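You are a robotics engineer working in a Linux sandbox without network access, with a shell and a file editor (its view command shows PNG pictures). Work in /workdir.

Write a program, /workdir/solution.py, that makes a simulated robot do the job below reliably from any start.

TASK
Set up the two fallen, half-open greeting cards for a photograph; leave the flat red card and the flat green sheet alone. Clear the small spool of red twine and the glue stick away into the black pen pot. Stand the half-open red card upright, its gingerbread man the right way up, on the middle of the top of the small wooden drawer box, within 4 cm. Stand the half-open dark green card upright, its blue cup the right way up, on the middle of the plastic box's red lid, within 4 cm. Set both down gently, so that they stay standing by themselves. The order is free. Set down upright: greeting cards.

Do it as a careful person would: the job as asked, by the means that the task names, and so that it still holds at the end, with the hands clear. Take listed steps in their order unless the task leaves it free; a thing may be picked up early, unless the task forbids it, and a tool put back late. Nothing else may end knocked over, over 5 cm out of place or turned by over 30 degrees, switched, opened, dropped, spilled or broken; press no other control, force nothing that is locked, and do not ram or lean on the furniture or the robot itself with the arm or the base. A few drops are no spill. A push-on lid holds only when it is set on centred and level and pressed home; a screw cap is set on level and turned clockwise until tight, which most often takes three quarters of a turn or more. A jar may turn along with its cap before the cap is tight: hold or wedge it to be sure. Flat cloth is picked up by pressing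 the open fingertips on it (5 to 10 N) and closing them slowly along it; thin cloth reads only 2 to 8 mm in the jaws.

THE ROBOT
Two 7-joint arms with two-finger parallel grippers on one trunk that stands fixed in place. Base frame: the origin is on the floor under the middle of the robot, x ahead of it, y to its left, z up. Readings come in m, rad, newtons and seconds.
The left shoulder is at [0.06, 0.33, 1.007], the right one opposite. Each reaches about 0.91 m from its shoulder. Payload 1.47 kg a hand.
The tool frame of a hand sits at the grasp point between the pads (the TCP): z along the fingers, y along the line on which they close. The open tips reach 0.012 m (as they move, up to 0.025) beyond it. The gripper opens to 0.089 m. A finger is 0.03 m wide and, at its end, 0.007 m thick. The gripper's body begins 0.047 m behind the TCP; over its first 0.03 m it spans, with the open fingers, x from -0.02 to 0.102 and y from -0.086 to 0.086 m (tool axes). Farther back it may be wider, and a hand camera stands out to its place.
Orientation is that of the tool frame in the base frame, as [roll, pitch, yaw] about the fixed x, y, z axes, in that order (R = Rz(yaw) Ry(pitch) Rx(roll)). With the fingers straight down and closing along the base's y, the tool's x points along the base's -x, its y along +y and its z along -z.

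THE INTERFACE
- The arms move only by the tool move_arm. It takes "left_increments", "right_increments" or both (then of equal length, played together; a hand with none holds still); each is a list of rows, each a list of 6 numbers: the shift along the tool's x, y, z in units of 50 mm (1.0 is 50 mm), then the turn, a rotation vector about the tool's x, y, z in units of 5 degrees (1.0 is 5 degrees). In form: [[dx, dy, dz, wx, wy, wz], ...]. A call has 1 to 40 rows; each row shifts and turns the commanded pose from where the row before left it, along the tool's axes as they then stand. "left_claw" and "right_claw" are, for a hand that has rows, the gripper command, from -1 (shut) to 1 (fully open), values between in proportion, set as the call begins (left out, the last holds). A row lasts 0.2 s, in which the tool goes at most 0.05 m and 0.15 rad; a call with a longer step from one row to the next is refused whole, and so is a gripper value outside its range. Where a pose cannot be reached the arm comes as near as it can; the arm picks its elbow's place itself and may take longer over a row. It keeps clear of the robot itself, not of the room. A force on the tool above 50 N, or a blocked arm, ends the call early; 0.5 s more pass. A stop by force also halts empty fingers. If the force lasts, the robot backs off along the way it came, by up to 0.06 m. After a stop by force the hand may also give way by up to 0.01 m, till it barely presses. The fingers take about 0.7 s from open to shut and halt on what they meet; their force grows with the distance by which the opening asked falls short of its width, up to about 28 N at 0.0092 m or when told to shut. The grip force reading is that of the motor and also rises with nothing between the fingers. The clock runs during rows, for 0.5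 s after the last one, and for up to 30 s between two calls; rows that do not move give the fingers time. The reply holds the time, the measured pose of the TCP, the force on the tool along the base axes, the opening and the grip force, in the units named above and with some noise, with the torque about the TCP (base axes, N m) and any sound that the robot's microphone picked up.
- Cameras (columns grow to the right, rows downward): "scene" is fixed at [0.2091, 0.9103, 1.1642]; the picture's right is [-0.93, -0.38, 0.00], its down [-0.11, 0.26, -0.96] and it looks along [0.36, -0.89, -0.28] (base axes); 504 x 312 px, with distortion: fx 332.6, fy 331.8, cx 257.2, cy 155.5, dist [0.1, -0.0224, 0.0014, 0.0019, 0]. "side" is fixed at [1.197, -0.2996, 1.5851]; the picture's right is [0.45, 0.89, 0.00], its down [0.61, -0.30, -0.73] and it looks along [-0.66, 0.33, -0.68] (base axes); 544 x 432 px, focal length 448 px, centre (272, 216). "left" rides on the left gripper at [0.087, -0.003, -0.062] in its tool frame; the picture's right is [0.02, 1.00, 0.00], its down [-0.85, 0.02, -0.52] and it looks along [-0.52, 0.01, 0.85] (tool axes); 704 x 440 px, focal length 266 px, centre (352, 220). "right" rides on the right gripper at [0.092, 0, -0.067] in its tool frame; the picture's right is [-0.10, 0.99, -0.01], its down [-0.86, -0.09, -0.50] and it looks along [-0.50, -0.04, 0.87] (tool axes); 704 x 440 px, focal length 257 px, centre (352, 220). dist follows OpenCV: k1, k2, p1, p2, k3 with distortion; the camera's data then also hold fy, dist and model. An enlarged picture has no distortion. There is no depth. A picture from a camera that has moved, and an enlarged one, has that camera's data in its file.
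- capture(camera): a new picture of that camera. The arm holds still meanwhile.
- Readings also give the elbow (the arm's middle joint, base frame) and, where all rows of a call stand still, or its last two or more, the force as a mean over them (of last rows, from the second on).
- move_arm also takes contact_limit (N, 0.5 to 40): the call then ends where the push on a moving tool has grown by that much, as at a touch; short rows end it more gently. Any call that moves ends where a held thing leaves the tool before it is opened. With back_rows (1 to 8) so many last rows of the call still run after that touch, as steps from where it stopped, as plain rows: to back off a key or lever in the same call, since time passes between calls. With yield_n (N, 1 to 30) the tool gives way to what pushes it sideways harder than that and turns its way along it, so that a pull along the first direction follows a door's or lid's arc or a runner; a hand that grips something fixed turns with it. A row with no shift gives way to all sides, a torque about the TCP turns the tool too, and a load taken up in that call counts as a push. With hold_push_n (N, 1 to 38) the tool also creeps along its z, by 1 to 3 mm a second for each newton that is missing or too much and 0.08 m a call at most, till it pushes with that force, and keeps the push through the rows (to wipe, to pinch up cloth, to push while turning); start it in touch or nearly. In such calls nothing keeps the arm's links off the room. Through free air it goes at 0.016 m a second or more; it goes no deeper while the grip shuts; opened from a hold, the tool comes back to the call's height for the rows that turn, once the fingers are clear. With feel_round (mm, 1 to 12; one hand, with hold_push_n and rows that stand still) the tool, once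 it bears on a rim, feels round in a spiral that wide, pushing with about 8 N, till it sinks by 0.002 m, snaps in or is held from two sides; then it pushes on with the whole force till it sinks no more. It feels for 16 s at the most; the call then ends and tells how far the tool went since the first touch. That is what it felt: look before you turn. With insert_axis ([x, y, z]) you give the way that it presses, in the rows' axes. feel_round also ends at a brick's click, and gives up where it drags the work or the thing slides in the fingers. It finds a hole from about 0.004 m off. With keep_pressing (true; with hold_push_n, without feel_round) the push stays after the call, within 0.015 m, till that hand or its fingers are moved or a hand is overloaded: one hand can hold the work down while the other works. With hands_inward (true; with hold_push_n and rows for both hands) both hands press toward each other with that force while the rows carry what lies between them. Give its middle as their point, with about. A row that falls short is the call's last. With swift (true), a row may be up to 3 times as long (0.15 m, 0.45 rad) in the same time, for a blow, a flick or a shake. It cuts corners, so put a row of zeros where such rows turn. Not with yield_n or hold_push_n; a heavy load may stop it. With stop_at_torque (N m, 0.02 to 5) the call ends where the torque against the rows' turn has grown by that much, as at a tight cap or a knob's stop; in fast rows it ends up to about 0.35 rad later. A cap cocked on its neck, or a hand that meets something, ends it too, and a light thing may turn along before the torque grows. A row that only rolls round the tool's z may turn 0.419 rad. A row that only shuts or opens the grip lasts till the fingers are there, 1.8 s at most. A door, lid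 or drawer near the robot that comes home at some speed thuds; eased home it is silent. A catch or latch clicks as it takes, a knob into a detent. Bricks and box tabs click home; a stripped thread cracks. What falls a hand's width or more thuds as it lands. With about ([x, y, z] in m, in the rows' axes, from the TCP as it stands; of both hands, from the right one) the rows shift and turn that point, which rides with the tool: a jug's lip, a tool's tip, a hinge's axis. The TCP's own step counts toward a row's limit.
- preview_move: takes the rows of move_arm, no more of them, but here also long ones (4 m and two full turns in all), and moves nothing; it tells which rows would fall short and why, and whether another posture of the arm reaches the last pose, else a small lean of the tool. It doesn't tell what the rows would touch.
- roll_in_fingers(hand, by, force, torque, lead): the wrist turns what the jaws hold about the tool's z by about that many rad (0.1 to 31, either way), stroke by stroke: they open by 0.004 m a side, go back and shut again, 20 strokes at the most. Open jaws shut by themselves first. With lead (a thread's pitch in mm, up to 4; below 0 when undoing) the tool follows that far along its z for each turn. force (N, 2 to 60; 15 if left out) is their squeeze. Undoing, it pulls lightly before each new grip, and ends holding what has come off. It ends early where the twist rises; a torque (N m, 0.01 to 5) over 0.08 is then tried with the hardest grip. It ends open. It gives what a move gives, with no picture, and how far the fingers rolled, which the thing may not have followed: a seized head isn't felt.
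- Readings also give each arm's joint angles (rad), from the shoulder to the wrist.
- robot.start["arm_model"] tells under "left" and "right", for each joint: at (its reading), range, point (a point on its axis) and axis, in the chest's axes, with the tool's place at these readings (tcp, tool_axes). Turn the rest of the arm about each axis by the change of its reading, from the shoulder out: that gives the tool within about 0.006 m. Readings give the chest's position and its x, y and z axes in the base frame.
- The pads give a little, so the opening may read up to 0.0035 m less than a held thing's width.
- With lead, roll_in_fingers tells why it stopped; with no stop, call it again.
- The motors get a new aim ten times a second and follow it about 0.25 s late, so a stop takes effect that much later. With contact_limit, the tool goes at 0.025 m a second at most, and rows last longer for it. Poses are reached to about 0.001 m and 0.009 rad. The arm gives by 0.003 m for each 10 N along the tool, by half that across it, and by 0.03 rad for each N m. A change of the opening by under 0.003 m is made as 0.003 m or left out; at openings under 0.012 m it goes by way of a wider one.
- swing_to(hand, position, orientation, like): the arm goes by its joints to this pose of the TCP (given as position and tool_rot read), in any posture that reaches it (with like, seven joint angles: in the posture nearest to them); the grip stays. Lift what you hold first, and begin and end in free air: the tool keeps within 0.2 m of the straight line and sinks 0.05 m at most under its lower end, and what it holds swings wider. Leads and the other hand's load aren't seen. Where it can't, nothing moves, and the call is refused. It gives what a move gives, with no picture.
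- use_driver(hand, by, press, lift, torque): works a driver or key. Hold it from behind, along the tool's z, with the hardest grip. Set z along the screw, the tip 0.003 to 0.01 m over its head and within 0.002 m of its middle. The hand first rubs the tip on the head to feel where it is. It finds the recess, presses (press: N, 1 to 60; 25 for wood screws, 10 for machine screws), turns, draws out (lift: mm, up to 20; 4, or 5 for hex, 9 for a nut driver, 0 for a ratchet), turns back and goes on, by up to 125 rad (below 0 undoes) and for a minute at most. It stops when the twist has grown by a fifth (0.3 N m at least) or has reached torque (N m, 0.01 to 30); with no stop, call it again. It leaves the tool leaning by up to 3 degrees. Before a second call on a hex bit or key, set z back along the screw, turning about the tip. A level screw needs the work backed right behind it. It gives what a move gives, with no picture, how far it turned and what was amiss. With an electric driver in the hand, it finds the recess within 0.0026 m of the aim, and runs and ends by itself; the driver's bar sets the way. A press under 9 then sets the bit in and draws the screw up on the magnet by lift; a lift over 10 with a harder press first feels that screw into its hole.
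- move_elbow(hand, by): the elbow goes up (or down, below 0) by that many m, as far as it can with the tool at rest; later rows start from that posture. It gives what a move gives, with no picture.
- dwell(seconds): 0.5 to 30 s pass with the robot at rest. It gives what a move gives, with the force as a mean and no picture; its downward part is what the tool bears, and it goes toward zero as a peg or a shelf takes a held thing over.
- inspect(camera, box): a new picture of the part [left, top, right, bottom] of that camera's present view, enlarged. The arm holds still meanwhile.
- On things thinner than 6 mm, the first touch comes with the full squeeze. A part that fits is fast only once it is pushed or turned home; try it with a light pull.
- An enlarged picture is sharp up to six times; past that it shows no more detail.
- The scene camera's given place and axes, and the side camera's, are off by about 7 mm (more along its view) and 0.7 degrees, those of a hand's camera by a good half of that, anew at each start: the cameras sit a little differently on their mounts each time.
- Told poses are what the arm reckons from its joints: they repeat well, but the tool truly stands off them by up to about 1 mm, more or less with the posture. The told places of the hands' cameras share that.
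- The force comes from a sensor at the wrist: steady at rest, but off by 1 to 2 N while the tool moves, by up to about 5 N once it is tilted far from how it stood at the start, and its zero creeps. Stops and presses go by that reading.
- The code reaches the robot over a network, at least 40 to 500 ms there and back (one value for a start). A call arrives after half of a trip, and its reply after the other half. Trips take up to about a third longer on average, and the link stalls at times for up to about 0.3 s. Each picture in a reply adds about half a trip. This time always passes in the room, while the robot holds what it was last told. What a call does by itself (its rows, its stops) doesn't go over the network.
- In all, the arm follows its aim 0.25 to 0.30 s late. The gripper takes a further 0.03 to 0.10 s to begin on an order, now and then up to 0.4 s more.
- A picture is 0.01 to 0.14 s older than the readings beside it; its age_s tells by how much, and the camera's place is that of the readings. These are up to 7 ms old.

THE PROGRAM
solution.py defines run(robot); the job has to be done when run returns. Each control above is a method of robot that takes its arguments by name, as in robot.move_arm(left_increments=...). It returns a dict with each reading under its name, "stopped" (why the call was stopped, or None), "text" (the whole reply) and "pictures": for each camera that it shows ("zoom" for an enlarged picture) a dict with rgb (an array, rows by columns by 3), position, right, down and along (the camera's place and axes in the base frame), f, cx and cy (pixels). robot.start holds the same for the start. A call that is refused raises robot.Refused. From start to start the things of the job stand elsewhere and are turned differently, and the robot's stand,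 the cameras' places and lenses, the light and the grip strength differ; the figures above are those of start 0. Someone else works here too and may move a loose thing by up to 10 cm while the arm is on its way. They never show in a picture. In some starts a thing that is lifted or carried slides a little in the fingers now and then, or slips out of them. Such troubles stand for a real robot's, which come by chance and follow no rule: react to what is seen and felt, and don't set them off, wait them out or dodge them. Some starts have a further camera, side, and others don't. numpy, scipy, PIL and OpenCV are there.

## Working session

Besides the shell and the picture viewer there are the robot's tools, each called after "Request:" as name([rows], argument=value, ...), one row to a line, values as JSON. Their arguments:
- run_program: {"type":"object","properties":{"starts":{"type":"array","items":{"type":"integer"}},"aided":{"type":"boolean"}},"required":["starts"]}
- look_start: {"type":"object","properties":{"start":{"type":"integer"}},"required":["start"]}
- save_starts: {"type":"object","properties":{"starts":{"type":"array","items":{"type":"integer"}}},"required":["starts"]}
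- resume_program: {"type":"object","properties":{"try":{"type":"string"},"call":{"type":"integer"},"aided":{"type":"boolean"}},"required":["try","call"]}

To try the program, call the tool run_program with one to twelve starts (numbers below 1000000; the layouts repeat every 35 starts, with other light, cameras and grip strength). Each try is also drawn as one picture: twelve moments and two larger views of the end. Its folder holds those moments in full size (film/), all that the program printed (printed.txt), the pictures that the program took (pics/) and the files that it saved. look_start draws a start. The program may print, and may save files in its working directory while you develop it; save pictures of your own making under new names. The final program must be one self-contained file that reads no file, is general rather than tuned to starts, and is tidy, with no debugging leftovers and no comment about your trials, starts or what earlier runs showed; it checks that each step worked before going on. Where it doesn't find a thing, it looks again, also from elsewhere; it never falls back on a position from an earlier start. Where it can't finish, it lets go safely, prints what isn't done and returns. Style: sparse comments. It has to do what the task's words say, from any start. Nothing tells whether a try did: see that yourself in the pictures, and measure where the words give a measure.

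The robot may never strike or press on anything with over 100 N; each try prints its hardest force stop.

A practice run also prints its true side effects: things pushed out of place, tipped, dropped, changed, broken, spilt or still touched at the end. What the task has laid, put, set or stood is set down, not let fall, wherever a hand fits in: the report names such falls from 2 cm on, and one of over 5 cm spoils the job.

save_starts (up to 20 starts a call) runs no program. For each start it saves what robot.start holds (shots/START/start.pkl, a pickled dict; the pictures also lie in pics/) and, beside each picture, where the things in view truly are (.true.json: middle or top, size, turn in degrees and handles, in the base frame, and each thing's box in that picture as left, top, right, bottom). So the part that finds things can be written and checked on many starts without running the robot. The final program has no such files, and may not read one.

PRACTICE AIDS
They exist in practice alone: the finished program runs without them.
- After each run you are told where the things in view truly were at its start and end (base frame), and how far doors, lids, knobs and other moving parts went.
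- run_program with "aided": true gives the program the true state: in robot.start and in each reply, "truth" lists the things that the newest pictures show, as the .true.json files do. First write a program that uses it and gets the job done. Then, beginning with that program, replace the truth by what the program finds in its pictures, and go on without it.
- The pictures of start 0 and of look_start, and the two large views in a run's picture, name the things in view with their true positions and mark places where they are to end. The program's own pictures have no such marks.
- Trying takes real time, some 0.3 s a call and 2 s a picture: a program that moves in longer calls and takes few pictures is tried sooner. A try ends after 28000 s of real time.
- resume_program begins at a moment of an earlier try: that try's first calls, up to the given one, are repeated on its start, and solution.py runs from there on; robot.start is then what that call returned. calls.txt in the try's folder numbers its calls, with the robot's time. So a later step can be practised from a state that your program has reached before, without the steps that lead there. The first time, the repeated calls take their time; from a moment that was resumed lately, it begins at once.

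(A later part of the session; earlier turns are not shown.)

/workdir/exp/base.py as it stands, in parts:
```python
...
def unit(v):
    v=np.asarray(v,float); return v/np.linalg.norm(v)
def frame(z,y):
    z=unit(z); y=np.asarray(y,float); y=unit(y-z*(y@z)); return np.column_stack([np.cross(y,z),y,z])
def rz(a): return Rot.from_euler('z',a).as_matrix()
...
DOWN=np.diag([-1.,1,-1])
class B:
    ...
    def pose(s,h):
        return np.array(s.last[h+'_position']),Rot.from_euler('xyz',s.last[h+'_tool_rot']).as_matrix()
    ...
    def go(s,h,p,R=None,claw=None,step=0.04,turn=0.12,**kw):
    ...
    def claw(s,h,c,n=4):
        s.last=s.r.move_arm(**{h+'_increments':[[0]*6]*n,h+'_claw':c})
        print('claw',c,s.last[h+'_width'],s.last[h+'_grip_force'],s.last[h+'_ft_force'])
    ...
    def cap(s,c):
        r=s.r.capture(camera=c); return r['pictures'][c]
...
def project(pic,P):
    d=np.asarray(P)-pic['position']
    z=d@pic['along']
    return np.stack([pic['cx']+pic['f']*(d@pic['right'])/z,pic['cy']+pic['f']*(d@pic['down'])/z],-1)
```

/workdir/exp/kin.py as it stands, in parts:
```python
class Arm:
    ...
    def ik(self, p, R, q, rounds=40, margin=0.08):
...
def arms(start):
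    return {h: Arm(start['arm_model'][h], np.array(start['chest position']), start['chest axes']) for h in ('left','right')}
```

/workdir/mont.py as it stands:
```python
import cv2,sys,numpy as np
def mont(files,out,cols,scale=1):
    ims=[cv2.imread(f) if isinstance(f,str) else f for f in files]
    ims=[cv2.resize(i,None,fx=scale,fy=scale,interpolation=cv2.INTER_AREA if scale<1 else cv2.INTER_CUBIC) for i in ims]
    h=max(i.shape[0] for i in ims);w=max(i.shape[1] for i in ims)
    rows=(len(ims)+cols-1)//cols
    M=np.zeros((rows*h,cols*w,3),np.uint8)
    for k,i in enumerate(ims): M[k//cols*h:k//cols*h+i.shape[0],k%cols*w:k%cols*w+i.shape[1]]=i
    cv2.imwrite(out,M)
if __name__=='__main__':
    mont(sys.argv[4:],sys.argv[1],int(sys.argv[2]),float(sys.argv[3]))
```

```bash
cd /workdir; d=$(ls -d runs/* | tail -1); ls $d; cut -c1-900 $d/printed.txt
```

```text
calls.txt
film
film.png
out.pkl
pics
printed.txt
solution.py
go right [ 0.45 -0.25  1.1 ] err [ 0.     -0.0004 -0.0004] 0.11 None [-0.1  0.3  0.4] 0.0888 0.0 [0.527, -0.278, -0.274, 1.936, -0.073, 1.475, -2.873] [] 2.1
[[ 2.97433    -1.85683465 -0.22227401  1.94383741 -1.50229799  1.91713956
  -2.97433   ]] [0.05629188]
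[[ 1.6558283  -1.10304839 -0.9853142   2.40746622 -2.59918614  0.04645427
  -2.97433   ]] [2.56516078e-16]
[[ 2.29708542 -1.28544881 -1.36091169  1.63785489  0.24382979  1.27857588
  -2.97265556]] [3.3768291e-16]
[[ 1.41699651  0.18889109 -1.34207359  2.43709317  2.12992395  2.08487098
  -2.36905694]] [5.42231084e-16]
{'stopped': None, 'text': 'left hand would fall short: row 1 (row 1: joint 7 at its end (1 is at the shoulder); short by 0.014 m and 0.14 rad; another posture of the arm reaches the last pose)', 'left hand would fall short': 'row 1 (row 1: joint 7 at its end (1 is at the shoulder); short by 0.014 m and 0.14 rad; another posture of the arm reaches the last pose)', 'truth': [{'name': 'twine spool', 'centre': [0.63, 0.205, 0.78], 'size': [0.032, 0.032, 0.032], 'yaw': -84.0, 'tilt': 0, 'foot_top_z': [0.764, 0.796]}, {'name': 'pen pot', 'centre': [0.744, 0.196, 0.819], 'size': [0.08, 0.08, 0.098], 'yaw': 53.0, 'tilt': 0, 'foot_top_z': [0.77, 0.868]}, {'name': 'glue stick', 'centre': [0.493, 0.501, 0.812], 'size': [0.025, 0.024, 0.097], 'yaw': 122.0, 'tilt': 0, 'foot_top_z': [0.764, 0.861]}, {'name': 'gingerbread greeting card', 'centre': [0.522, 0.16, 0.792], 'size': [0.105, 0.056, 0.148], 'y
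{'stopped': None, 'text': 'every row is in reach', 'every row is in reach': '', 'truth': [{'name': 'twine spool', 'centre': [0.63, 0.205, 0.78], 'size': [0.032, 0.032, 0.032], 'yaw': -84.0, 'tilt': 0, 'foot_top_z': [0.764, 0.796]}, {'name': 'pen pot', 'centre': [0.744, 0.196, 0.819], 'size': [0.08, 0.08, 0.098], 'yaw': 53.0, 'tilt': 0, 'foot_top_z': [0.77, 0.868]}, {'name': 'glue stick', 'centre': [0.493, 0.501, 0.812], 'size': [0.025, 0.024, 0.097], 'yaw': 122.0, 'tilt': 0, 'foot_top_z': [0.764, 0.861]}, {'name': 'gingerbread greeting card', 'centre': [0.522, 0.16, 0.792], 'size': [0.105, 0.056, 0.148], 'yaw': -61.0, 'tilt': 90, 'foot_top_z': [0.764, 0.82]}, {'name': 'small drawer box', 'centre': [0.804, -0.01, 0.828], 'size': [0.284, 0.135, 0.128], 'yaw': -80.0, 'tilt': 0, 'foot_top_z': [0.764, 0.892]}, {'name': 'cocoa thank-you card', 'centre': [0.577, -0.283, 0.792], 'size': [0.105, 
{'stopped': None, 'text': 'every row is in reach', 'every row is in reach': '', 'truth': [{'name': 'twine spool', 'centre': [0.63, 0.205, 0.78], 'size': [0.032, 0.032, 0.032], 'yaw': -84.0, 'tilt': 0, 'foot_top_z': [0.764, 0.796]}, {'name': 'pen pot', 'centre': [0.744, 0.196, 0.819], 'size': [0.08, 0.08, 0.098], 'yaw': 53.0, 'tilt': 0, 'foot_top_z': [0.77, 0.868]}, {'name': 'glue stick', 'centre': [0.493, 0.501, 0.812], 'size': [0.025, 0.024, 0.097], 'yaw': 122.0, 'tilt': 0, 'foot_top_z': [0.764, 0.861]}, {'name': 'gingerbread greeting card', 'centre': [0.522, 0.16, 0.792], 'size': [0.105, 0.056, 0.148], 'yaw': -61.0, 'tilt': 90, 'foot_top_z': [0.764, 0.82]}, {'name': 'small drawer box', 'centre': [0.804, -0.01, 0.828], 'size': [0.284, 0.135, 0.128], 'yaw': -80.0, 'tilt': 0, 'foot_top_z': [0.764, 0.892]}, {'name': 'cocoa thank-you card', 'centre': [0.577, -0.283, 0.792], 'size': [0.105,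 
{'stopped': None, 'text': 'every row is in reach', 'every row is in reach': '', 'truth': [{'name': 'twine spool', 'centre': [0.63, 0.205, 0.78], 'size': [0.032, 0.032, 0.032], 'yaw': -84.0, 'tilt': 0, 'foot_top_z': [0.764, 0.796]}, {'name': 'pen pot', 'centre': [0.744, 0.196, 0.819], 'size': [0.08, 0.08, 0.098], 'yaw': 53.0, 'tilt': 0, 'foot_top_z': [0.77, 0.868]}, {'name': 'glue stick', 'centre': [0.493, 0.501, 0.812], 'size': [0.025, 0.024, 0.097], 'yaw': 122.0, 'tilt': 0, 'foot_top_z': [0.764, 0.861]}, {'name': 'gingerbread greeting card', 'centre': [0.522, 0.16, 0.792], 'size': [0.105, 0.056, 0.148], 'yaw': -61.0, 'tilt': 90, 'foot_top_z': [0.764, 0.82]}, {'name': 'small drawer box', 'centre': [0.804, -0.01, 0.828], 'size': [0.284, 0.135, 0.128], 'yaw': -80.0, 'tilt': 0, 'foot_top_z': [0.764, 0.892]}, {'name': 'cocoa thank-you card', 'centre': [0.577, -0.283, 0.792], 'size': [0.105, 
go left [0.452 0.053 1.242] err [-0.008   0.0101 -0.0047] 8.46 None [2.2 1.1 0.3] 0.0888 0.1 [2.897, -1.812, -0.278, 1.869, -1.464, 1.92, -3.065] [] 6.8
go right [ 0.45 -0.25  1.1 ] err [0.0007 0.0006 0.0009] 0.04 None [-0.1 -0.2  0.1] 0.0888 0.1 [0.527, -0.276, -0.272, 1.93, -0.073, 1.477, -2.869] [] 7.8
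claw 1 0.0888 0.0 [-0.2, -0.2, 0.2]
go right [ 0.45 -0.25  1.1 ] err [-0.0002  0.0006 -0.0017] 15.2 None [ 0.  -0.3  0.3] 0.0888 0.2 [2.705, -1.663, -0.421, 1.756, -1.377, 2.717, -3.061] [] 13.8
claw 1 0.0888 0.1 [0.0, -0.1, 0.2]
claw -0.28 0.032 0.1 [0.1, -0.1, 0.3]
claw -0.6 0.0179 0.1 [0.1, -0.1, 0.3]
claw -1 0.0 22.9 [-0.1, -0.2, 0.3]
```

```bash
cd /workdir; cat > t2.py <<'E'
import pickle,sys
exec(open('exp/base.py').read())
from mont import mont
out=pickle.load(open('runs/005_start0/out.pkl','rb'))
ims=[]
for k,(z,(p,R),w) in enumerate(out):
    im=cv2.cvtColor(z['rgb'],cv2.COLOR_RGB2BGR)
    im=(255*(im/255.)**0.6).astype(np.uint8)
    im=cv2.resize(im,None,fx=1.5,fy=1.5,interpolation=cv2.INTER_CUBIC)
    ax=0 if k<2 else 1
    if np.isscalar(w):
      for a in np.arange(-0.1,0.121,0.02):
        for c in np.arange(-0.16,0.041,0.02):
            v=np.zeros(3);v[ax]=a;v[2]=c
            u=project(z,p+R@v)*1.5
            cv2.circle(im,tuple(int(x) for x in u),2,(0,255,255) if abs(a)>1e-6 and abs(c)>1e-6 else (0,0,255),-1)
    ims.append(im)
mont([ims[i] for i in (0,1,2,3,5,6)],'v/a.png',2)
E
python3 t2.py
```

```text
(no output)
```

View /workdir/v/a.png

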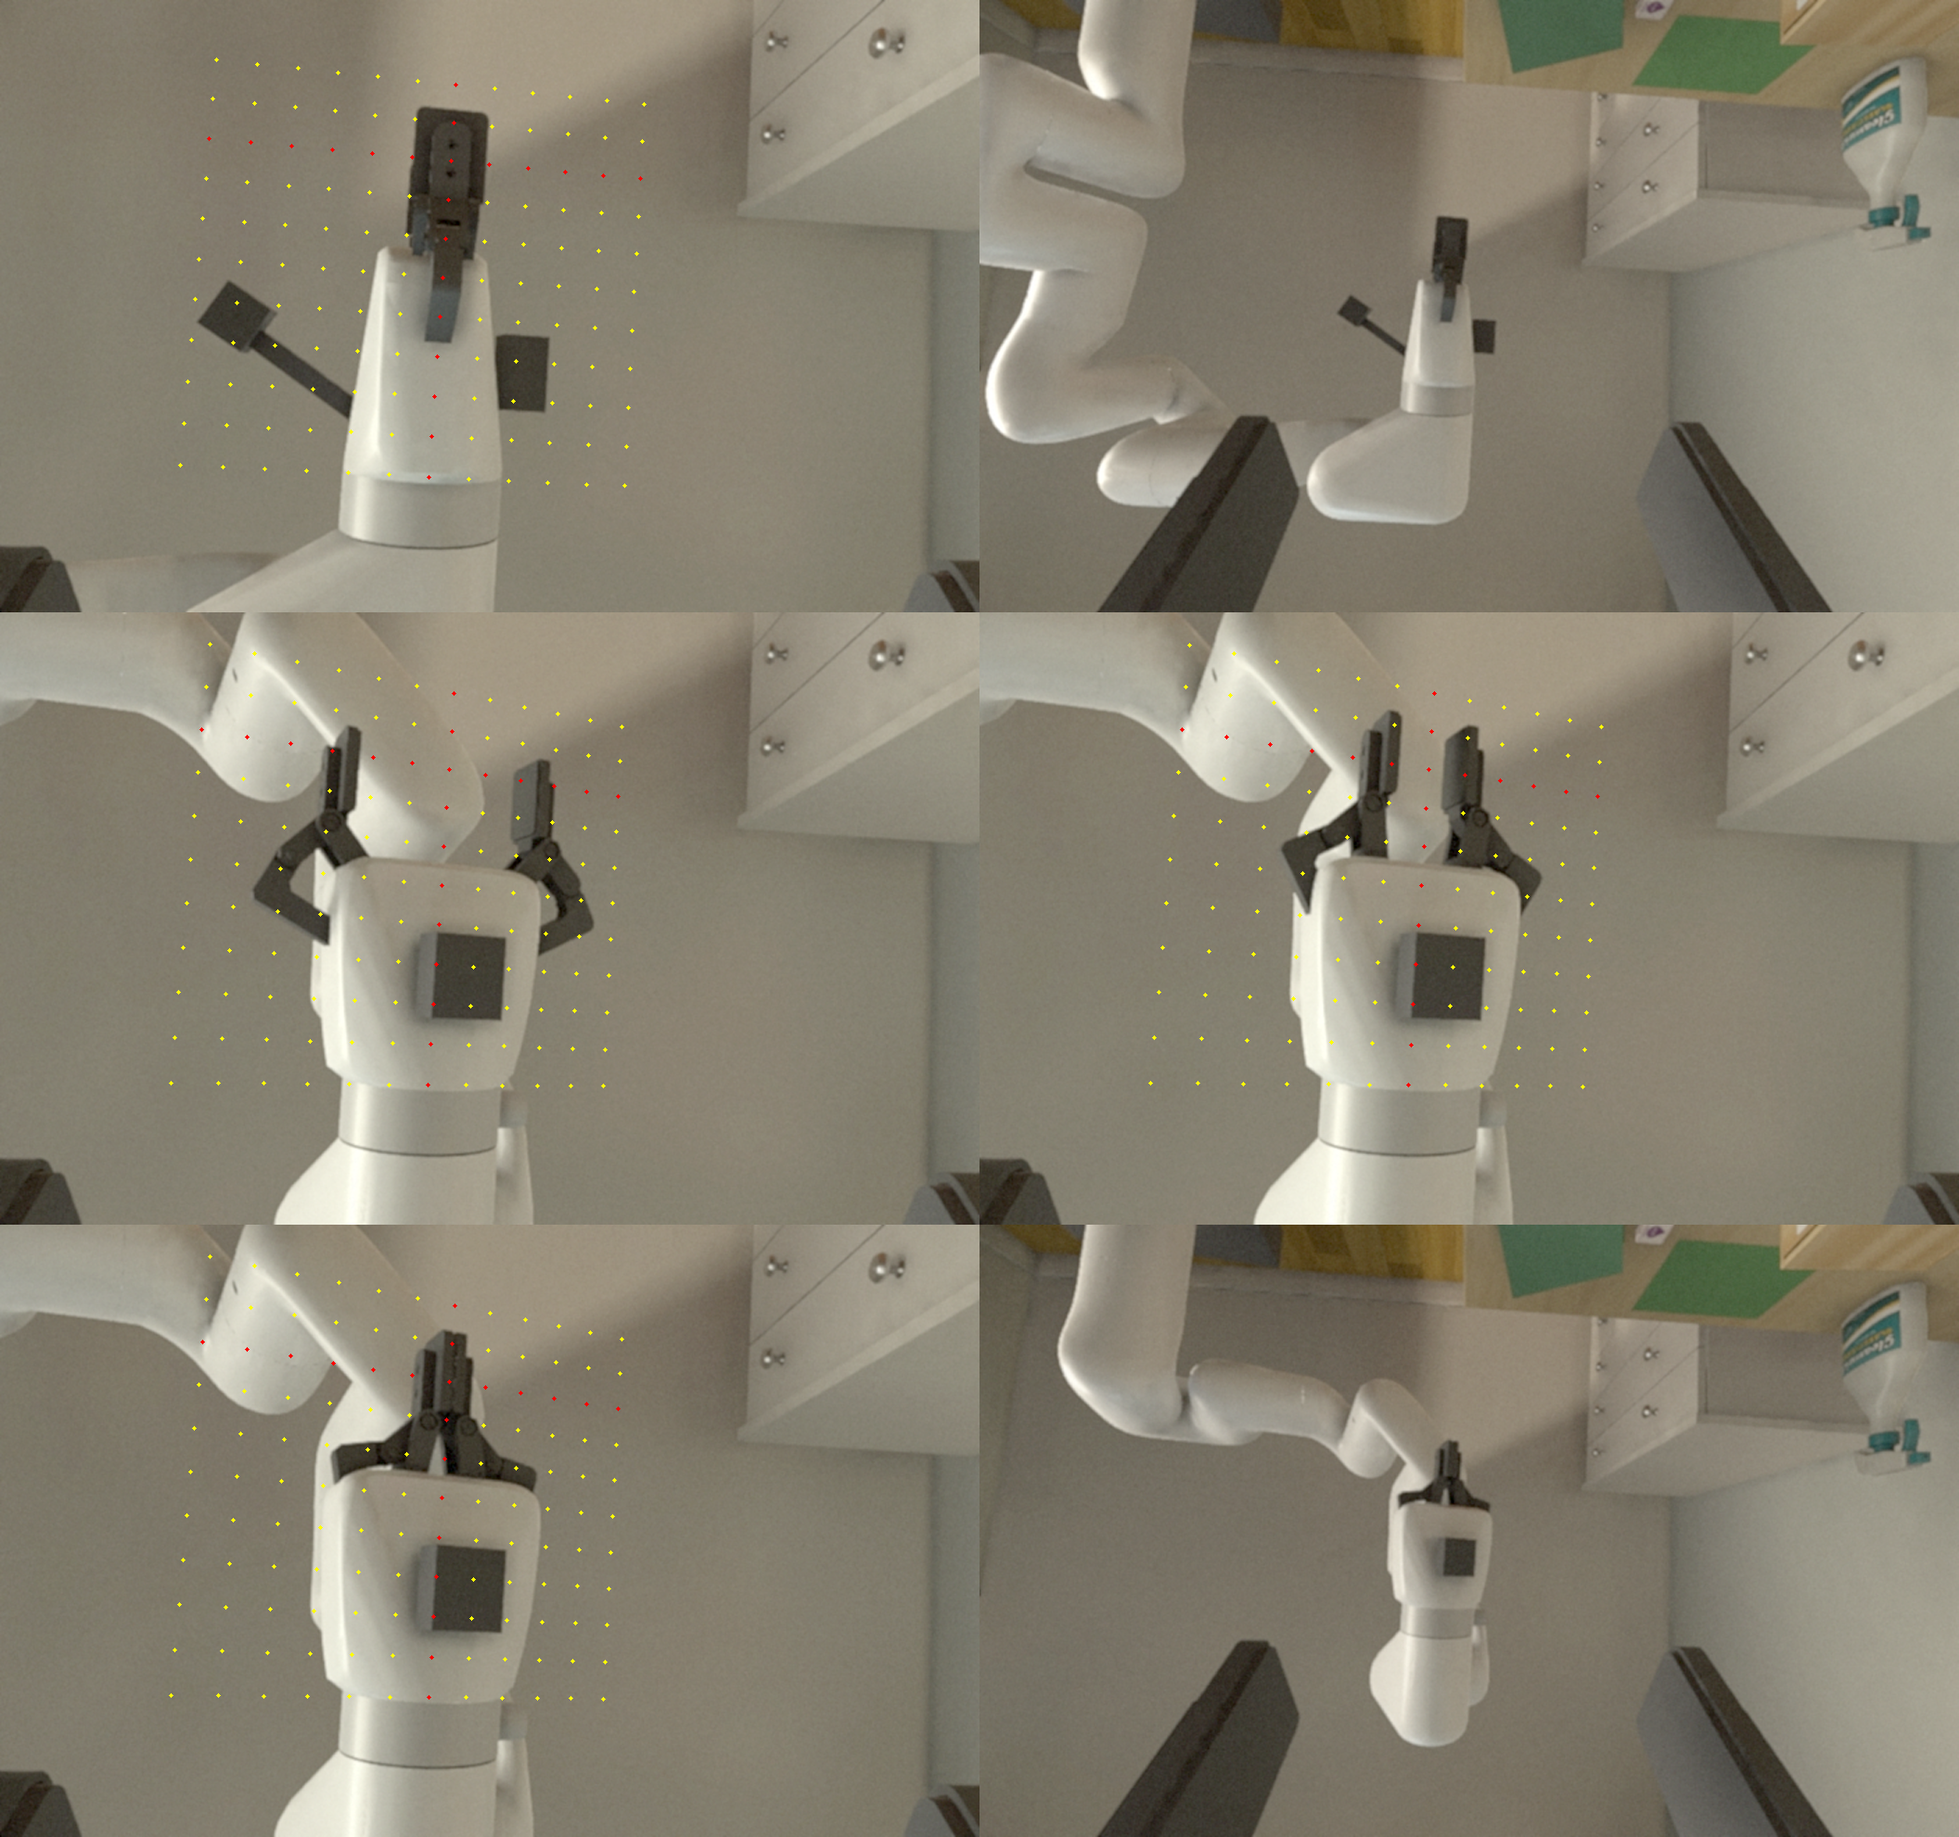

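```bash
cd /workdir; cat > exp/e3.py <<'E'
def mount(robot,h):
    d=robot.start
    R=Rot.from_euler('xyz',d[h+'_tool_rot']).as_matrix();p=np.array(d[h+'_position']);c=d['pictures'][h]
    return R.T@(c['position']-p),R.T@np.column_stack([c['right'],c['down'],c['along']])
def campose(m,pos,along,down):
    C=frame(along,down); R=C@m[1].T
    return np.array(pos)-R@m[0],R
Z=np.array([0,0,1.])
def opening(w): return w/0.0888*2-1
def show(r,n):
    for t in r['truth']:
        if t['name']==n: print('   T',t)
def run(robot):
    b=B(robot); A=arms(robot.start)
    T={t['name']:t for t in robot.start['truth']}
    for name,tgt,head in(('cocoa thank-you card','lid',None),('gingerbread greeting card','small drawer box',45)):
        t=T[name]; yaw=np.radians(t['yaw']); f=np.array([np.cos(yaw),np.sin(yaw),0]); u=rz(-np.pi/2)@f
        S=np.array(t['centre'])-0.0525*f; S[2]=t['foot_top_z'][0]
        a=np.radians(32); w=np.cos(a)*f+np.sin(a)*Z
        al=np.radians(40)
        z=-(np.cos(al)*w+np.sin(al)*u); x=np.sin(al)*w-np.cos(al)*u
        R=np.column_stack([x,np.cross(z,x),z])
        G=S+0.1*w+0.06*u
        pre=G-0.05*z
        seeds=np.array(b.last['right_joint angles'])+np.random.default_rng(0).normal(0,0.8,(30,7))
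        q,e=A['right'].ik(pre+[0,0,0.2],R,seeds)
        print(np.round(q[e<1e-3],2)[:10])
        b.go('right',[0.45,-0.35,1.15],rz(-np.pi/2)@DOWN,claw=opening(0.024))
        b.go('right',pre+[0,0,0.2],R)
        b.go('right',pre,R)
        b.cap('right')
        b.go('right',G,R,step=0.01)
        b.cap('right'); b.cap('side')
        b.claw('right',-1,5)
        b.cap('right'); show(b.last,name)
        b.go('right',G+[0,0,0.2],R,step=0.02)
        bis=unit(f+w)
        C0=np.column_stack([bis,np.cross(u,bis),u]); c0=S+0.0505*bis
        g=C0.T@(G-c0); Rg=C0.T@R
        t=T[tgt]
        h=np.radians(t['yaw'] if head is None else head-180)
        C=rz(h); c=np.array([*t['centre'][:2],t['foot_top_z'][1]+0.074])
        b.go('right',c+C@g+[0,0,0.06],C@Rg)
        b.cap('right'); b.cap('side'); b.cap('left'); b.cap('scene'); show(robot.capture(camera='side'),name)
        b.go('right',c+C@g+[0,0,0.005],C@Rg,step=0.02)
        b.go('right',c+C@g+[0,0,-0.012],C@Rg,step=0.002,contact_limit=1.5)
        print(robot.dwell(seconds=1)['right_ft_force'])
        b.cap('right'); show(robot.capture(camera='side'),name)
        b.claw('right',opening(0.02),5)
        show(robot.capture(camera='side'),name)
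        p,R=b.pose('right')
        b.go('right',p-0.06*R[:,2],R,step=0.01)
        b.cap('right'); show(robot.capture(camera='side'),name)
        b.go('right',p-0.1*R[:,2]+[0,0,0.1],R)
E
cat exp/base.py exp/kin.py exp/e3.py > solution.py
```

```text
(no output)
```

Request:
run_program(starts=[0], aided=true)

```text
start 0: the program ran to its end; ended at 72 s after 54 calls; force stops 0; side effects: none; picture: runs/006_start0/film.png
truly, at the start (base frame, m): twine spool middle [0.63, 0.205, 0.78], turned -84.0 degrees; pen pot middle [0.744, 0.196, 0.819], turned 53.0 degrees; glue stick middle [0.493, 0.501, 0.812], turned 122.0 degrees; gingerbread greeting card middle [0.522, 0.16, 0.792], turned -61.0 degrees; small drawer box middle [0.804, -0.01, 0.828], turned -80.0 degrees; cocoa thank-you card middle [0.577, -0.283, 0.792], turned -59.0 degrees; lid middle [0.579, -0.023, 0.823], turned -89.0 degrees; scrap box middle [0.579, -0.023, 0.794], turned -89.0 degrees
truly, at the end (base frame, m): twine spool middle [0.63, 0.205, 0.78], turned -84.0 degrees; pen pot middle [0.744, 0.196, 0.819], turned 53.0 degrees; glue stick middle [0.493, 0.501, 0.812], turned 122.0 degrees; gingerbread greeting card middle [0.48, 0.203, 0.792], turned -63.0 degrees; small drawer box middle [0.804, -0.01, 0.828], turned -80.0 degrees; cocoa thank-you card middle [0.592, -0.032, 0.902], turned -105.0 degrees; lid middle [0.579, -0.023, 0.823], turned -89.0 degrees; twine drawer middle [0.812, -0.104, 0.849], slid to 0.0 (shut 0.0, open 0.095); bells drawer middle [0.795, -0.012, 0.849], slid to 0.0 (shut 0.0, open 0.095); buttons drawer middle [0.778, 0.08, 0.849], slid to 0.0 (shut 0.0, open 0.095); spare drawer middle [0.812, -0.104, 0.788],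 slid to 0.0 (shut 0.0, open 0.095); ink pad lid middle [0.674, -0.233, 0.795], turned -84.0 degrees; ink pad middle [0.674, -0.233, 0.791], turned -84.0 degrees; gems drawer middle [0.795, -0.012, 0.788], slid to 0.0 (shut 0.0, open 0.095); ink pad lid middle [0.674, -0.233, 0.777], turned -84.0 degrees; glass cleaner spray trigger middle [1.097, -0.283, 0.989], turned to -0.0 degrees (shut 0.0, open 20.0)
truly, parts that move: twine drawer slides from 0 (shut) to 95 (open) mm: 0 at the start, 0 to 0 on the way, 0 at the end; spare drawer slides from 0 (shut) to 95 (open) mm: 0 at the start, 0 to 0 on the way, 0 at the end; gems drawer slides from 0 (shut) to 95 (open) mm: 0 at the start, 0 to 0 on the way, 0 at the end; bells drawer slides from 0 (shut) to 95 (open) mm: 0 at the start, 0 to 0 on the way, 0 at the end; buttons drawer slides from 0 (shut) to 95 (open) mm: 0 at the start, 0 to 0 on the way, 0 at the end; foam drawer slides from 0 (shut) to 95 (open) mm: 0 at the start, 0 to 0 on the way, 0 at the end; heat tool switch slides from 0 (shut) to 8 (open) mm: 0 at the start, 0 to 0 on the way, 0 at the end; glass cleaner spray trigger turns from 0 (shut) to 20 (open) degrees: -0 at the start, -0 to -0 on the way, -0 at the end
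41  0.44 -0.09 -0.09]
 [ 2.06 -0.38 -1.3   2.26  1.51  0.27 -0.88]]
go right [ 0.45 -0.35  1.15] err [ 0.1384  0.1607 -0.0198] 127.14 None [1.9 2.  0.8] 0.0239 0.0 [-0.028, 0.888, -0.099, 0.396, 0.848, 2.274, 0.887] [] 38.2
go right [0.473 0.059 1.037] err [ 0.0009 -0.0001  0.0019] 0.58 None [0.8 2.1 2.2] 0.0239 0.0 [0.534, -0.079, 0.077, 2.258, 1.702, 0.623, -0.848] [] 42.2
go right [0.473 0.059 0.837] err [0.0007 0.0002 0.0004] 0.44 None [0.9 2.1 2.1] 0.0239 0.2 [0.555, 0.368, 0.007, 2.271, 2.15, 0.824, -1.503] [] 44.3
go right [0.485 0.103 0.817] err [-0.0003  0.0006 -0.0008] 0.5 None [0.9 2.2 2.3] 0.0239 0.0 [0.606, 0.501, 0.035, 2.121, 2.21, 0.763, -1.511] [] 46.3
claw -1 0.0 22.6 [0.9, 2.1, 2.2]
   T {'name': 'gingerbread greeting card', 'centre': [0.48, 0.203, 0.792], 'size': [0.105, 0.056, 0.148], 'yaw': -63.0, 'tilt': 90, 'foot_top_z': [0.764, 0.82]}
go right [0.485 0.103 1.017] err [-0.0002 -0.0009 -0.0013] 0.3 None [0.8 2.3 2. ] 0.0 22.4 [0.604, 0.072, 0.077, 2.143, 1.791, 0.574, -0.929] [] 52.9
go right [ 0.791 -0.062  1.086] err [-0.001  -0.0007  0.0013] 0.24 None [-0.2  1.9  2. ] 0.0 22.8 [0.347, 0.723, -0.264, 0.993, 0.991, 1.011, 1.909] [] 57.3
   T {'name': 'gingerbread greeting card', 'centre': [0.48, 0.203, 0.792], 'size': [0.105, 0.056, 0.148], 'yaw': -63.0, 'tilt': 90, 'foot_top_z': [0.764, 0.82]}
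go right [ 0.791 -0.062  1.031] err [ 0.0005 -0.0004  0.0003] 0.38 None [0.4 1.7 1.7] 0.0 22.9 [0.347, 0.731, -0.225, 1.117, 1.044, 0.911, 1.792] [] 60.2
go right [ 0.791 -0.062  1.014] err [-0.0008 -0.0006 -0.001 ] 0.41 None [0.3 1.5 1.7] 0.0 22.8 [0.351, 0.733, -0.216, 1.157, 1.056, 0.878, 1.756] [] 62.7
[0.2, 1.4, 1.8]
   T {'name': 'gingerbread greeting card', 'centre': [0.48, 0.203, 0.792], 'size': [0.105, 0.056, 0.148], 'yaw': -63.0, 'tilt': 90, 'foot_top_z': [0.764, 0.82]}
claw -0.5495495495495495 0.02 0.0 [-0.1, 1.5, 1.8]
   T {'name': 'gingerbread greeting card', 'centre': [0.48, 0.203, 0.792], 'size': [0.105, 0.056, 0.148], 'yaw': -63.0, 'tilt': 90, 'foot_top_z': [0.764, 0.82]}
go right [ 0.768 -0.102  1.052] err [0.0001 0.0001 0.0006] 0.0 None [0.3 1.4 1.8] 0.02 0.0 [0.351, 0.597, -0.29, 1.271, 1.068, 0.963, 1.721] [] 69.3
   T {'name': 'gingerbread greeting card', 'centre': [0.48, 0.203, 0.792], 'size': [0.105, 0.056, 0.148], 'yaw': -63.0, 'tilt': 90, 'foot_top_z': [0.764, 0.82]}
go right [ 0.753 -0.129  1.178] err [-0.0001  0.     -0.0002] 0.3 None [0.2 1.2 1.5] 0.02 0.0 [0.284, 0.545, -0.323, 1.026, 0.956, 1.201, 1.936] [] 71.6
```

```bash
cd /workdir; d=$(ls -d runs/* | tail -1); ls $d/pics | grep png | tr '\n' ' '; cut -c1-260 $d/printed.txt
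```

```text
000_left.png 000_right.png 000_scene.png 000_side.png 005_right.png 007_right.png 008_side.png 011_right.png 015_right.png 016_side.png 017_left.png 018_scene.png 019_side.png 024_right.png 025_side.png 027_side.png 029_right.png 030_side.png 037_right.png 039_right.png 040_side.png 043_right.png 047_right.png 048_side.png 049_left.png 050_scene.png 051_side.png 056_right.png 057_side.png 059_side.png 061_right.png 063_side.png [[ 0.37  0.34 -1.1   1.91  1.22  1.87 -1.1 ]
 [-0.24  0.19 -0.38  1.93  1.08  1.69 -1.03]
 [-0.67  0.17  0.09  1.94  1.02  1.62 -1.  ]
 [ 0.33  0.32 -1.04  1.91  1.21  1.84 -1.09]
 [ 1.44 -0.45 -1.85  1.97  0.72  1.34 -0.81]
 [ 1.36 -0.66 -1.67  2.    0.53  1.23 -0.67]
 [ 1.4  -0.51 -1.78  1.98  0.66  1.3  -0.77]
 [-0.03  0.21 -0.62  1.92  1.11  1.73 -1.05]
 [ 0.32  0.31 -1.03  1.91  1.2   1.84 -1.09]
 [ 0.51  1.2  -1.8   1.91  1.9   2.67 -1.11]]
go right [ 0.45 -0.35  1.15] err [-0.0005 -0.0008  0.0005] 0.26 None [-0.1  0.4  0.6] 0.0239 0.0 [0.236, -0.267, -0.234, 1.782, -0.063, 1.621, -1.562] [] 3.5
go right [ 0.531 -0.386  1.037] err [0.0006 0.0006 0.0002] 0.36 None [0.7 2.3 1.7] 0.0239 0.1 [-0.089, 0.208, -0.548, 1.918, 1.101, 1.717, -1.049] [] 7.3
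go right [ 0.531 -0.386  0.837] err [ 0.0004  0.0008 -0.0009] 0.4 None [0.9 2.  1.9] 0.0239 0.1 [-0.136, 0.599, -0.487, 1.986, 1.25, 1.602, -1.447] [] 9.2
go right [ 0.542 -0.342  0.817] err [-0.0001  0.0005  0.0003] 0.46 None [0.7 2.3 1.8] 0.0239 0.1 [-0.068, 0.595, -0.436, 2.035, 1.316, 1.504, -1.452] [] 11.3
claw -1 0.0007 22.6 [0.9, 2.4, 2.3]
   T {'name': 'cocoa thank-you card', 'centre': [0.577, -0.283, 0.792], 'size': [0.105, 0.056, 0.148], 'yaw': -59.0, 'tilt': 90, 'foot_top_z': [0.764, 0.821]}
go right [ 0.542 -0.342  1.017] err [-0.001  -0.0001  0.0007] 0.28 None [1.  2.5 1.8] 0.0007 23.6 [-0.042, 0.169, -0.48, 2.016, 1.143, 1.588, -1.052] [] 17.4
go right [ 0.607 -0.068  1.026] err [-0.0007 -0.0004 -0.001 ] 0.19 None [1.3 2.7 0.7] 0.0007 23.0 [0.353, 0.513, -0.298, 1.393, 0.99, 1.557, 1.173] [] 21.3
   T {'name': 'cocoa thank-you card', 'centre': [0.591, -0.031, 0.966], 'size': [0.105, 0.056, 0.148], 'yaw': -105.0, 'tilt': 1, 'foot_top_z': [0.891, 1.04]}
go right [ 0.607 -0.068  0.971] err [ 0.0005 -0.0002 -0.0001] 0.16 None [1.6 2.3 1.1] 0.0007 23.6 [0.356, 0.553, -0.283, 1.47, 1.004, 1.475, 1.084] [] 24.1
go right [ 0.607 -0.068  0.954] err [-0.0002  0.0002  0.0085] 0.32 stopped in row 7 (right hand): the force on the tool changed by as much as was asked; the commanded pose now lies on the row's line, as far along as the tool got [1.6 2.3 1.3] 0.0007 23.6 [0.36
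[1.7, 2.2, 1.1]
   T {'name': 'cocoa thank-you card', 'centre': [0.592, -0.031, 0.903], 'size': [0.105, 0.056, 0.148], 'yaw': -105.0, 'tilt': 1, 'foot_top_z': [0.828, 0.978]}
claw -0.5495495495495495 0.02 0.0 [1.8, 2.3, 0.9]
   T {'name': 'cocoa thank-you card', 'centre': [0.592, -0.032, 0.902], 'size': [0.105, 0.056, 0.148], 'yaw': -105.0, 'tilt': 0, 'foot_top_z': [0.828, 0.976]}
go right [ 0.621 -0.112  1.001] err [-0.0008 -0.0006 -0.0004] 0.11 None [1.5 2.2 1.1] 0.02 0.1 [0.274, 0.56, -0.298, 1.372, 0.97, 1.592, 1.1] [] 32.9
   T {'name': 'cocoa thank-you card', 'centre': [0.592, -0.032, 0.902], 'size': [0.105, 0.056, 0.148], 'yaw': -105.0, 'tilt': 0, 'foot_top_z': [0.828, 0.976]}
go right [ 0.63  -0.141  1.127] err [0.0021 0.     0.0001] 0.57 None [1.6 2.1 1. ] 0.02 0.2 [0.126, 0.641, -0.264, 0.913, 0.997, 1.89, 1.346] [] 35.8
[[ 0.62 -0.08 -0.01  2.26  1.7   0.62 -0.86]
 [ 2.45 -1.12 -1.26  2.06  1.8  -0.48 -1.6 ]
 [-0.42 -0.14  0.98  2.27  1.75  0.74 -0.84]
 [ 1.11 -0.09 -0.48  2.26  1.68  0.58 -0.87]
 [ 2.19  0.61 -1.82  2.3   1.95  1.17 -0.72]
 [ 2.5   0.22 -1.97  2.27  1.78  0.81 -0.82]
 [ 0.97 -0.08 -0.34  2.26  1.69  0.6  -0.86]
 [ 0.2  -0.08  0.4   2.26  1.71  0.65 -0.86]
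 [-0.94  0.79  1.77  2.41  0.44 -0.09 -0.09]
 [ 2.06 -0.38 -1.3   2.26  1.51  0.27 -0.88]]
go right [ 0.45 -0.35  1.15] err [ 0.1384  0.1607 -0.0198] 127.14 None [1.9 2.  0.8] 0.0239 0.0 [-0.028, 0.888, -0.099, 0.396, 0.848, 2.274, 0.887] [] 38.2
go right [0.473 0.059 1.037] err [ 0.0009 -0.0001  0.0019] 0.58 None [0.8 2.1 2.2] 0.0239 0.0 [0.534, -0.079, 0.077, 2.258, 1.702, 0.623, -0.848] [] 42.2
go right [0.473 0.059 0.837] err [0.0007 0.0002 0.0004] 0.44 None [0.9 2.1 2.1] 0.0239 0.2 [0.555, 0.368, 0.007, 2.271, 2.15, 0.824, -1.503] [] 44.3
go right [0.485 0.103 0.817] err [-0.0003  0.0006 -0.0008] 0.5 None [0.9 2.2 2.3] 0.0239 0.0 [0.606, 0.501, 0.035, 2.121, 2.21, 0.763, -1.511] [] 46.3
claw -1 0.0 22.6 [0.9, 2.1, 2.2]
   T {'name': 'gingerbread greeting card', 'centre': [0.48, 0.203, 0.792], 'size': [0.105, 0.056, 0.148], 'yaw': -63.0, 'tilt': 90, 'foot_top_z': [0.764, 0.82]}
go right [0.485 0.103 1.017] err [-0.0002 -0.0009 -0.0013] 0.3 None [0.8 2.3 2. ] 0.0 22.4 [0.604, 0.072, 0.077, 2.143, 1.791, 0.574, -0.929] [] 52.9
go right [ 0.791 -0.062  1.086] err [-0.001  -0.0007  0.0013] 0.24 None [-0.2  1.9  2. ] 0.0 22.8 [0.347, 0.723, -0.264, 0.993, 0.991, 1.011, 1.909] [] 57.3
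   T {'name': 'gingerbread greeting card', 'centre': [0.48, 0.203, 0.792], 'size': [0.105, 0.056, 0.148], 'yaw': -63.0, 'tilt': 90, 'foot_top_z': [0.764, 0.82]}
go right [ 0.791 -0.062  1.031] err [ 0.0005 -0.0004  0.0003] 0.38 None [0.4 1.7 1.7] 0.0 22.9 [0.347, 0.731, -0.225, 1.117, 1.044, 0.911, 1.792] [] 60.2
go right [ 0.791 -0.062  1.014] err [-0.0008 -0.0006 -0.001 ] 0.41 None [0.3 1.5 1.7] 0.0 22.8 [0.351, 0.733, -0.216, 1.157, 1.056, 0.878, 1.756] [] 62.7
[0.2, 1.4, 1.8]
   T {'name': 'gingerbread greeting card', 'centre': [0.48, 0.203, 0.792], 'size': [0.105, 0.056, 0.148], 'yaw': -63.0, 'tilt': 90, 'foot_top_z': [0.764, 0.82]}
claw -0.5495495495495495 0.02 0.0 [-0.1, 1.5, 1.8]
   T {'name': 'gingerbread greeting card', 'centre': [0.48, 0.203, 0.792], 'size': [0.105, 0.056, 0.148], 'yaw': -63.0, 'tilt': 90, 'foot_top_z': [0.764, 0.82]}
go right [ 0.768 -0.102  1.052] err [0.0001 0.0001 0.0006] 0.0 None [0.3 1.4 1.8] 0.02 0.0 [0.351, 0.597, -0.29, 1.271, 1.068, 0.963, 1.721] [] 69.3
   T {'name': 'gingerbread greeting card', 'centre': [0.48, 0.203, 0.792], 'size': [0.105, 0.056, 0.148], 'yaw': -63.0, 'tilt': 90, 'foot_top_z': [0.764, 0.82]}
go right [ 0.753 -0.129  1.178] err [-0.0001  0.     -0.0002] 0.3 None [0.2 1.2 1.5] 0.02 0.0 [0.284, 0.545, -0.323, 1.026, 0.956, 1.201, 1.936] [] 71.6
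```

```bash
cd /workdir; python3 mont.py v/a.png 3 1 runs/006_start0/pics/{005_right,007_right,011_right,015_right,016_side,017_left,024_right,029_right,037_right,039_right,040_side,043_right}.png
```

```text
(no output)
```

View /workdir/v/a.png

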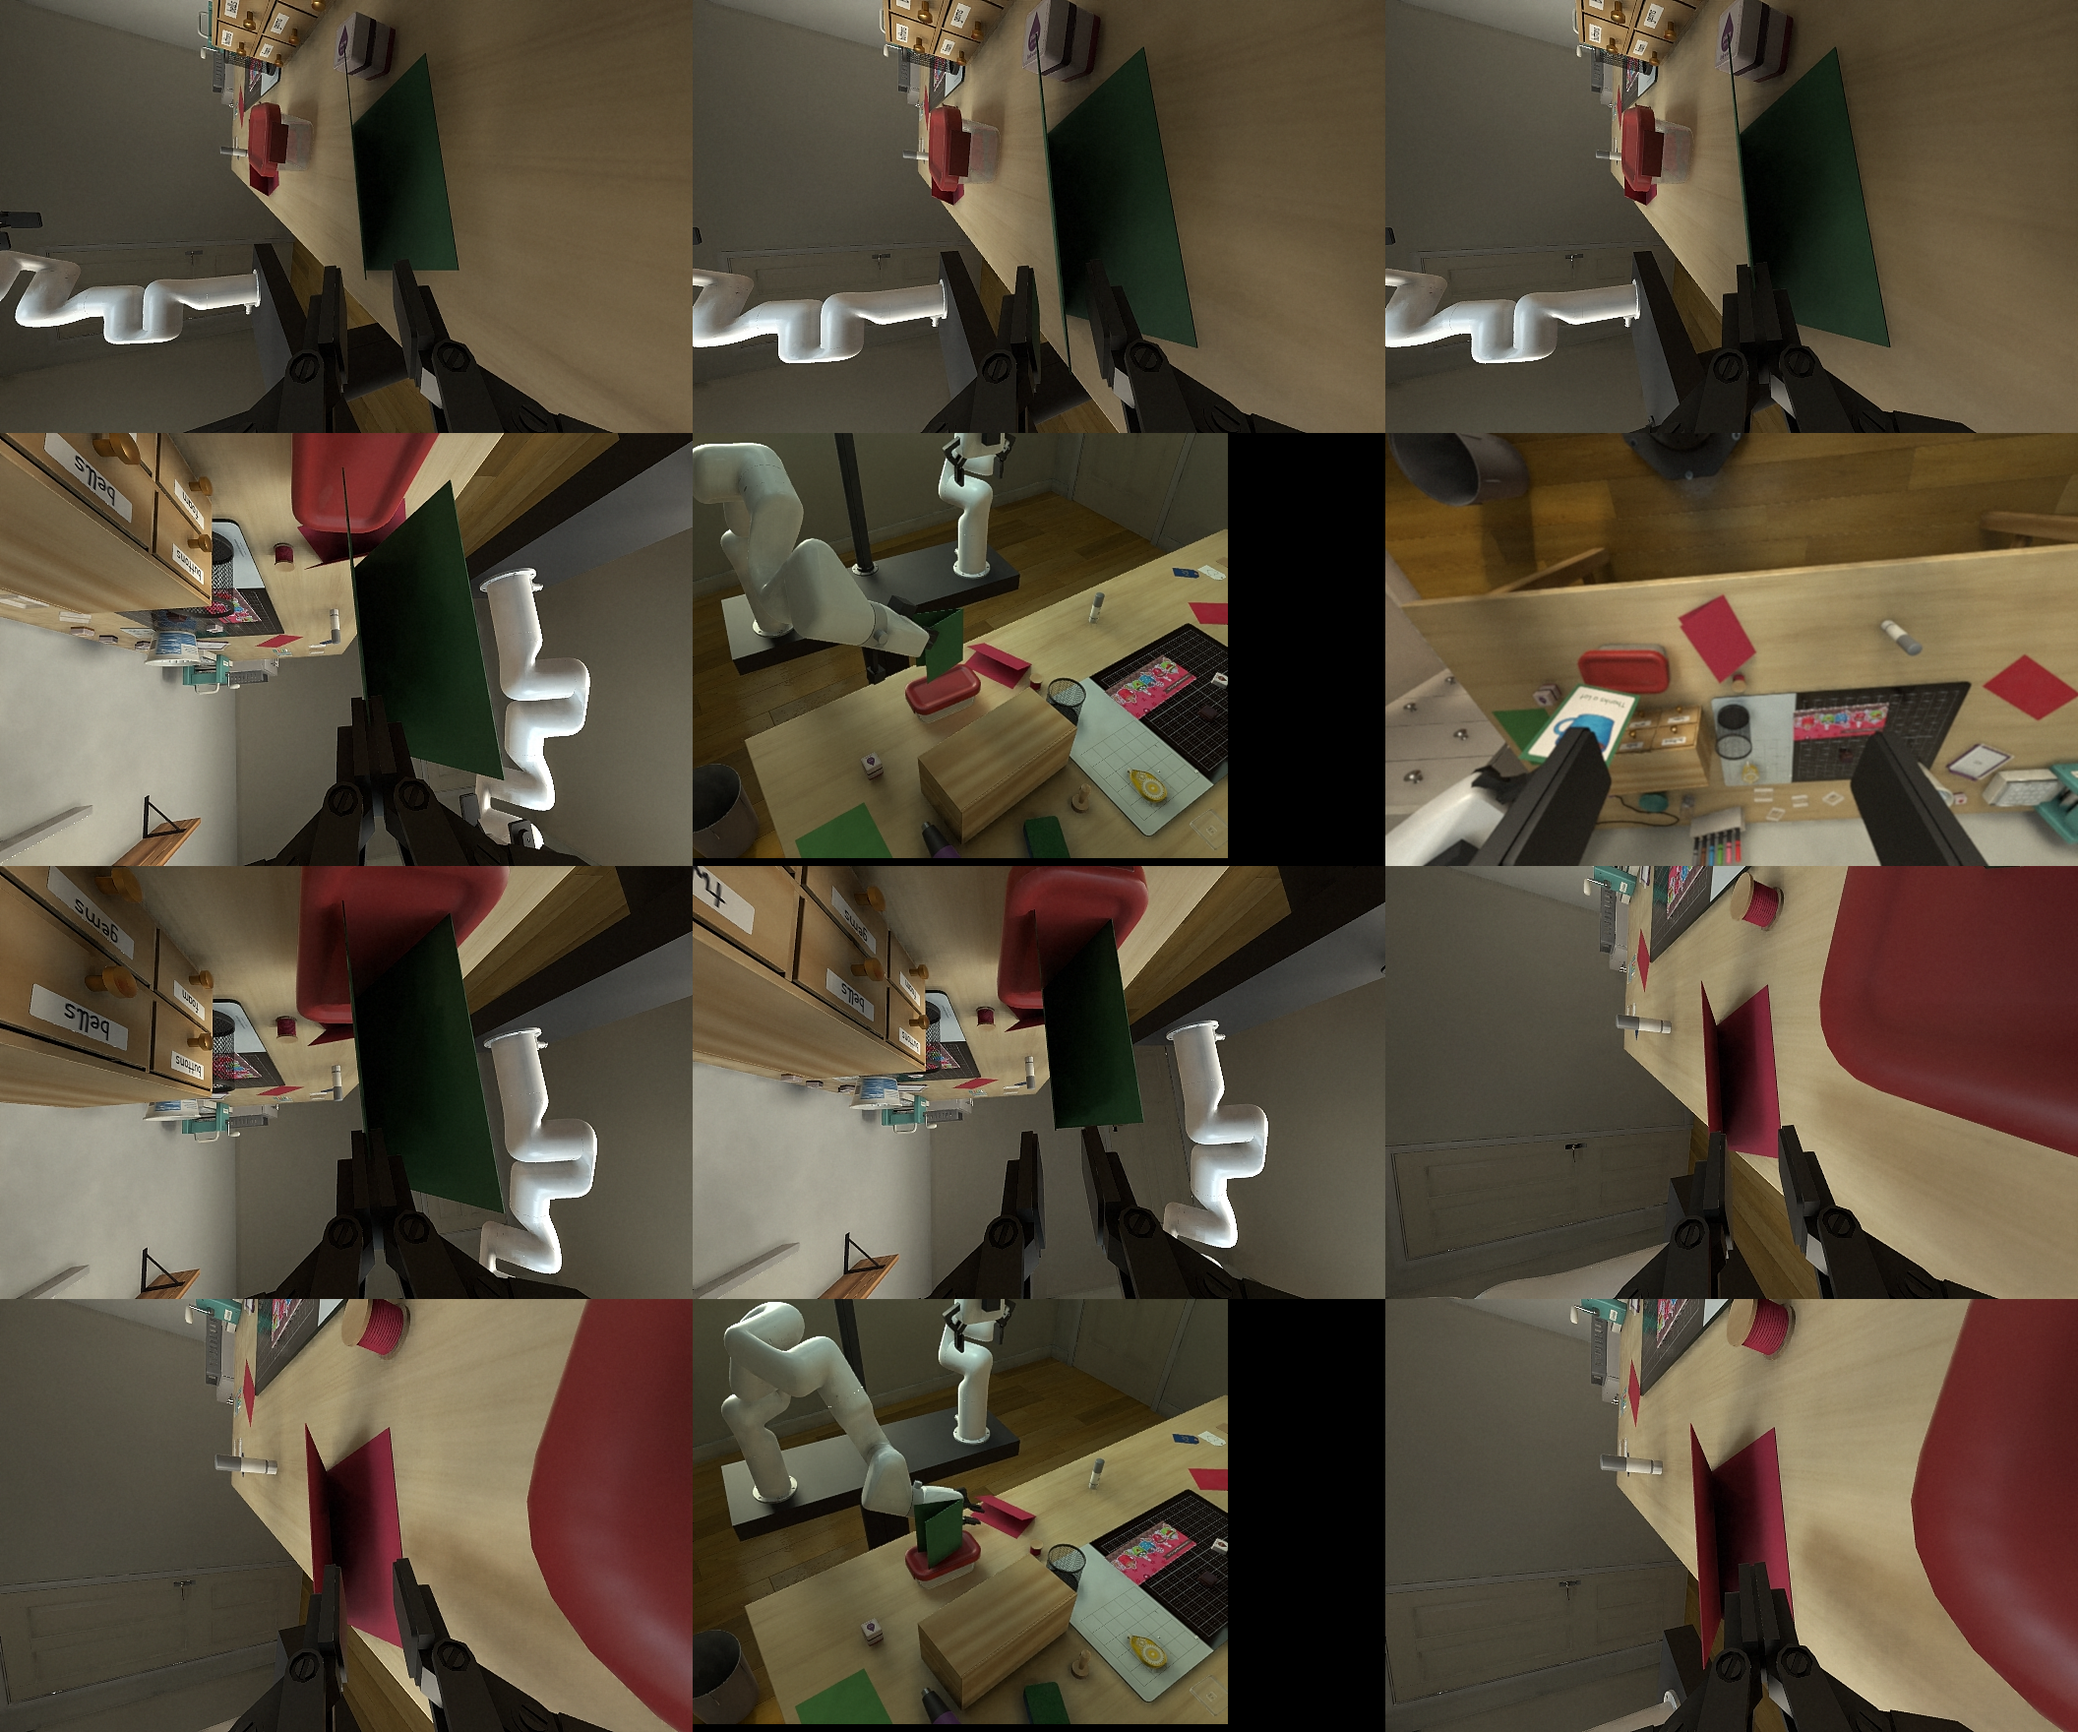

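```bash
cd /workdir; sed -n 28,38p runs/006_start0/calls.txt; cat > exp/e4.py <<'E'
def show(r,n):
    for t in r['truth']:
        if t['name']==n: print('   T',t['centre'],t['yaw'],t['tilt'])
def run(robot):
    b=B(robot); n='gingerbread greeting card'
    print(robot.start.keys())
    show(robot.capture(camera='side'),n)
    if 'right_position' not in b.last: b.last=robot.dwell(seconds=0.5)
    print(b.pose('right'))
    p,R=b.pose('right')
    for i in range(1,9):
        b.go('right',p-[0,0,0.025*i],R)
        show(robot.capture(camera='side'),n)
E
cat exp/base.py exp/kin.py exp/e4.py > solution.py
```

```text
28 38.2 s move_arm
29 42.2 s move_arm
30 44.3 s move_arm
31 44.5 s capture
32 46.3 s move_arm
33 46.5 s capture
34 46.8 s capture
35 48.8 s move_arm
36 49.0 s capture
37 52.9 s move_arm
38 57.3 s move_arm
```

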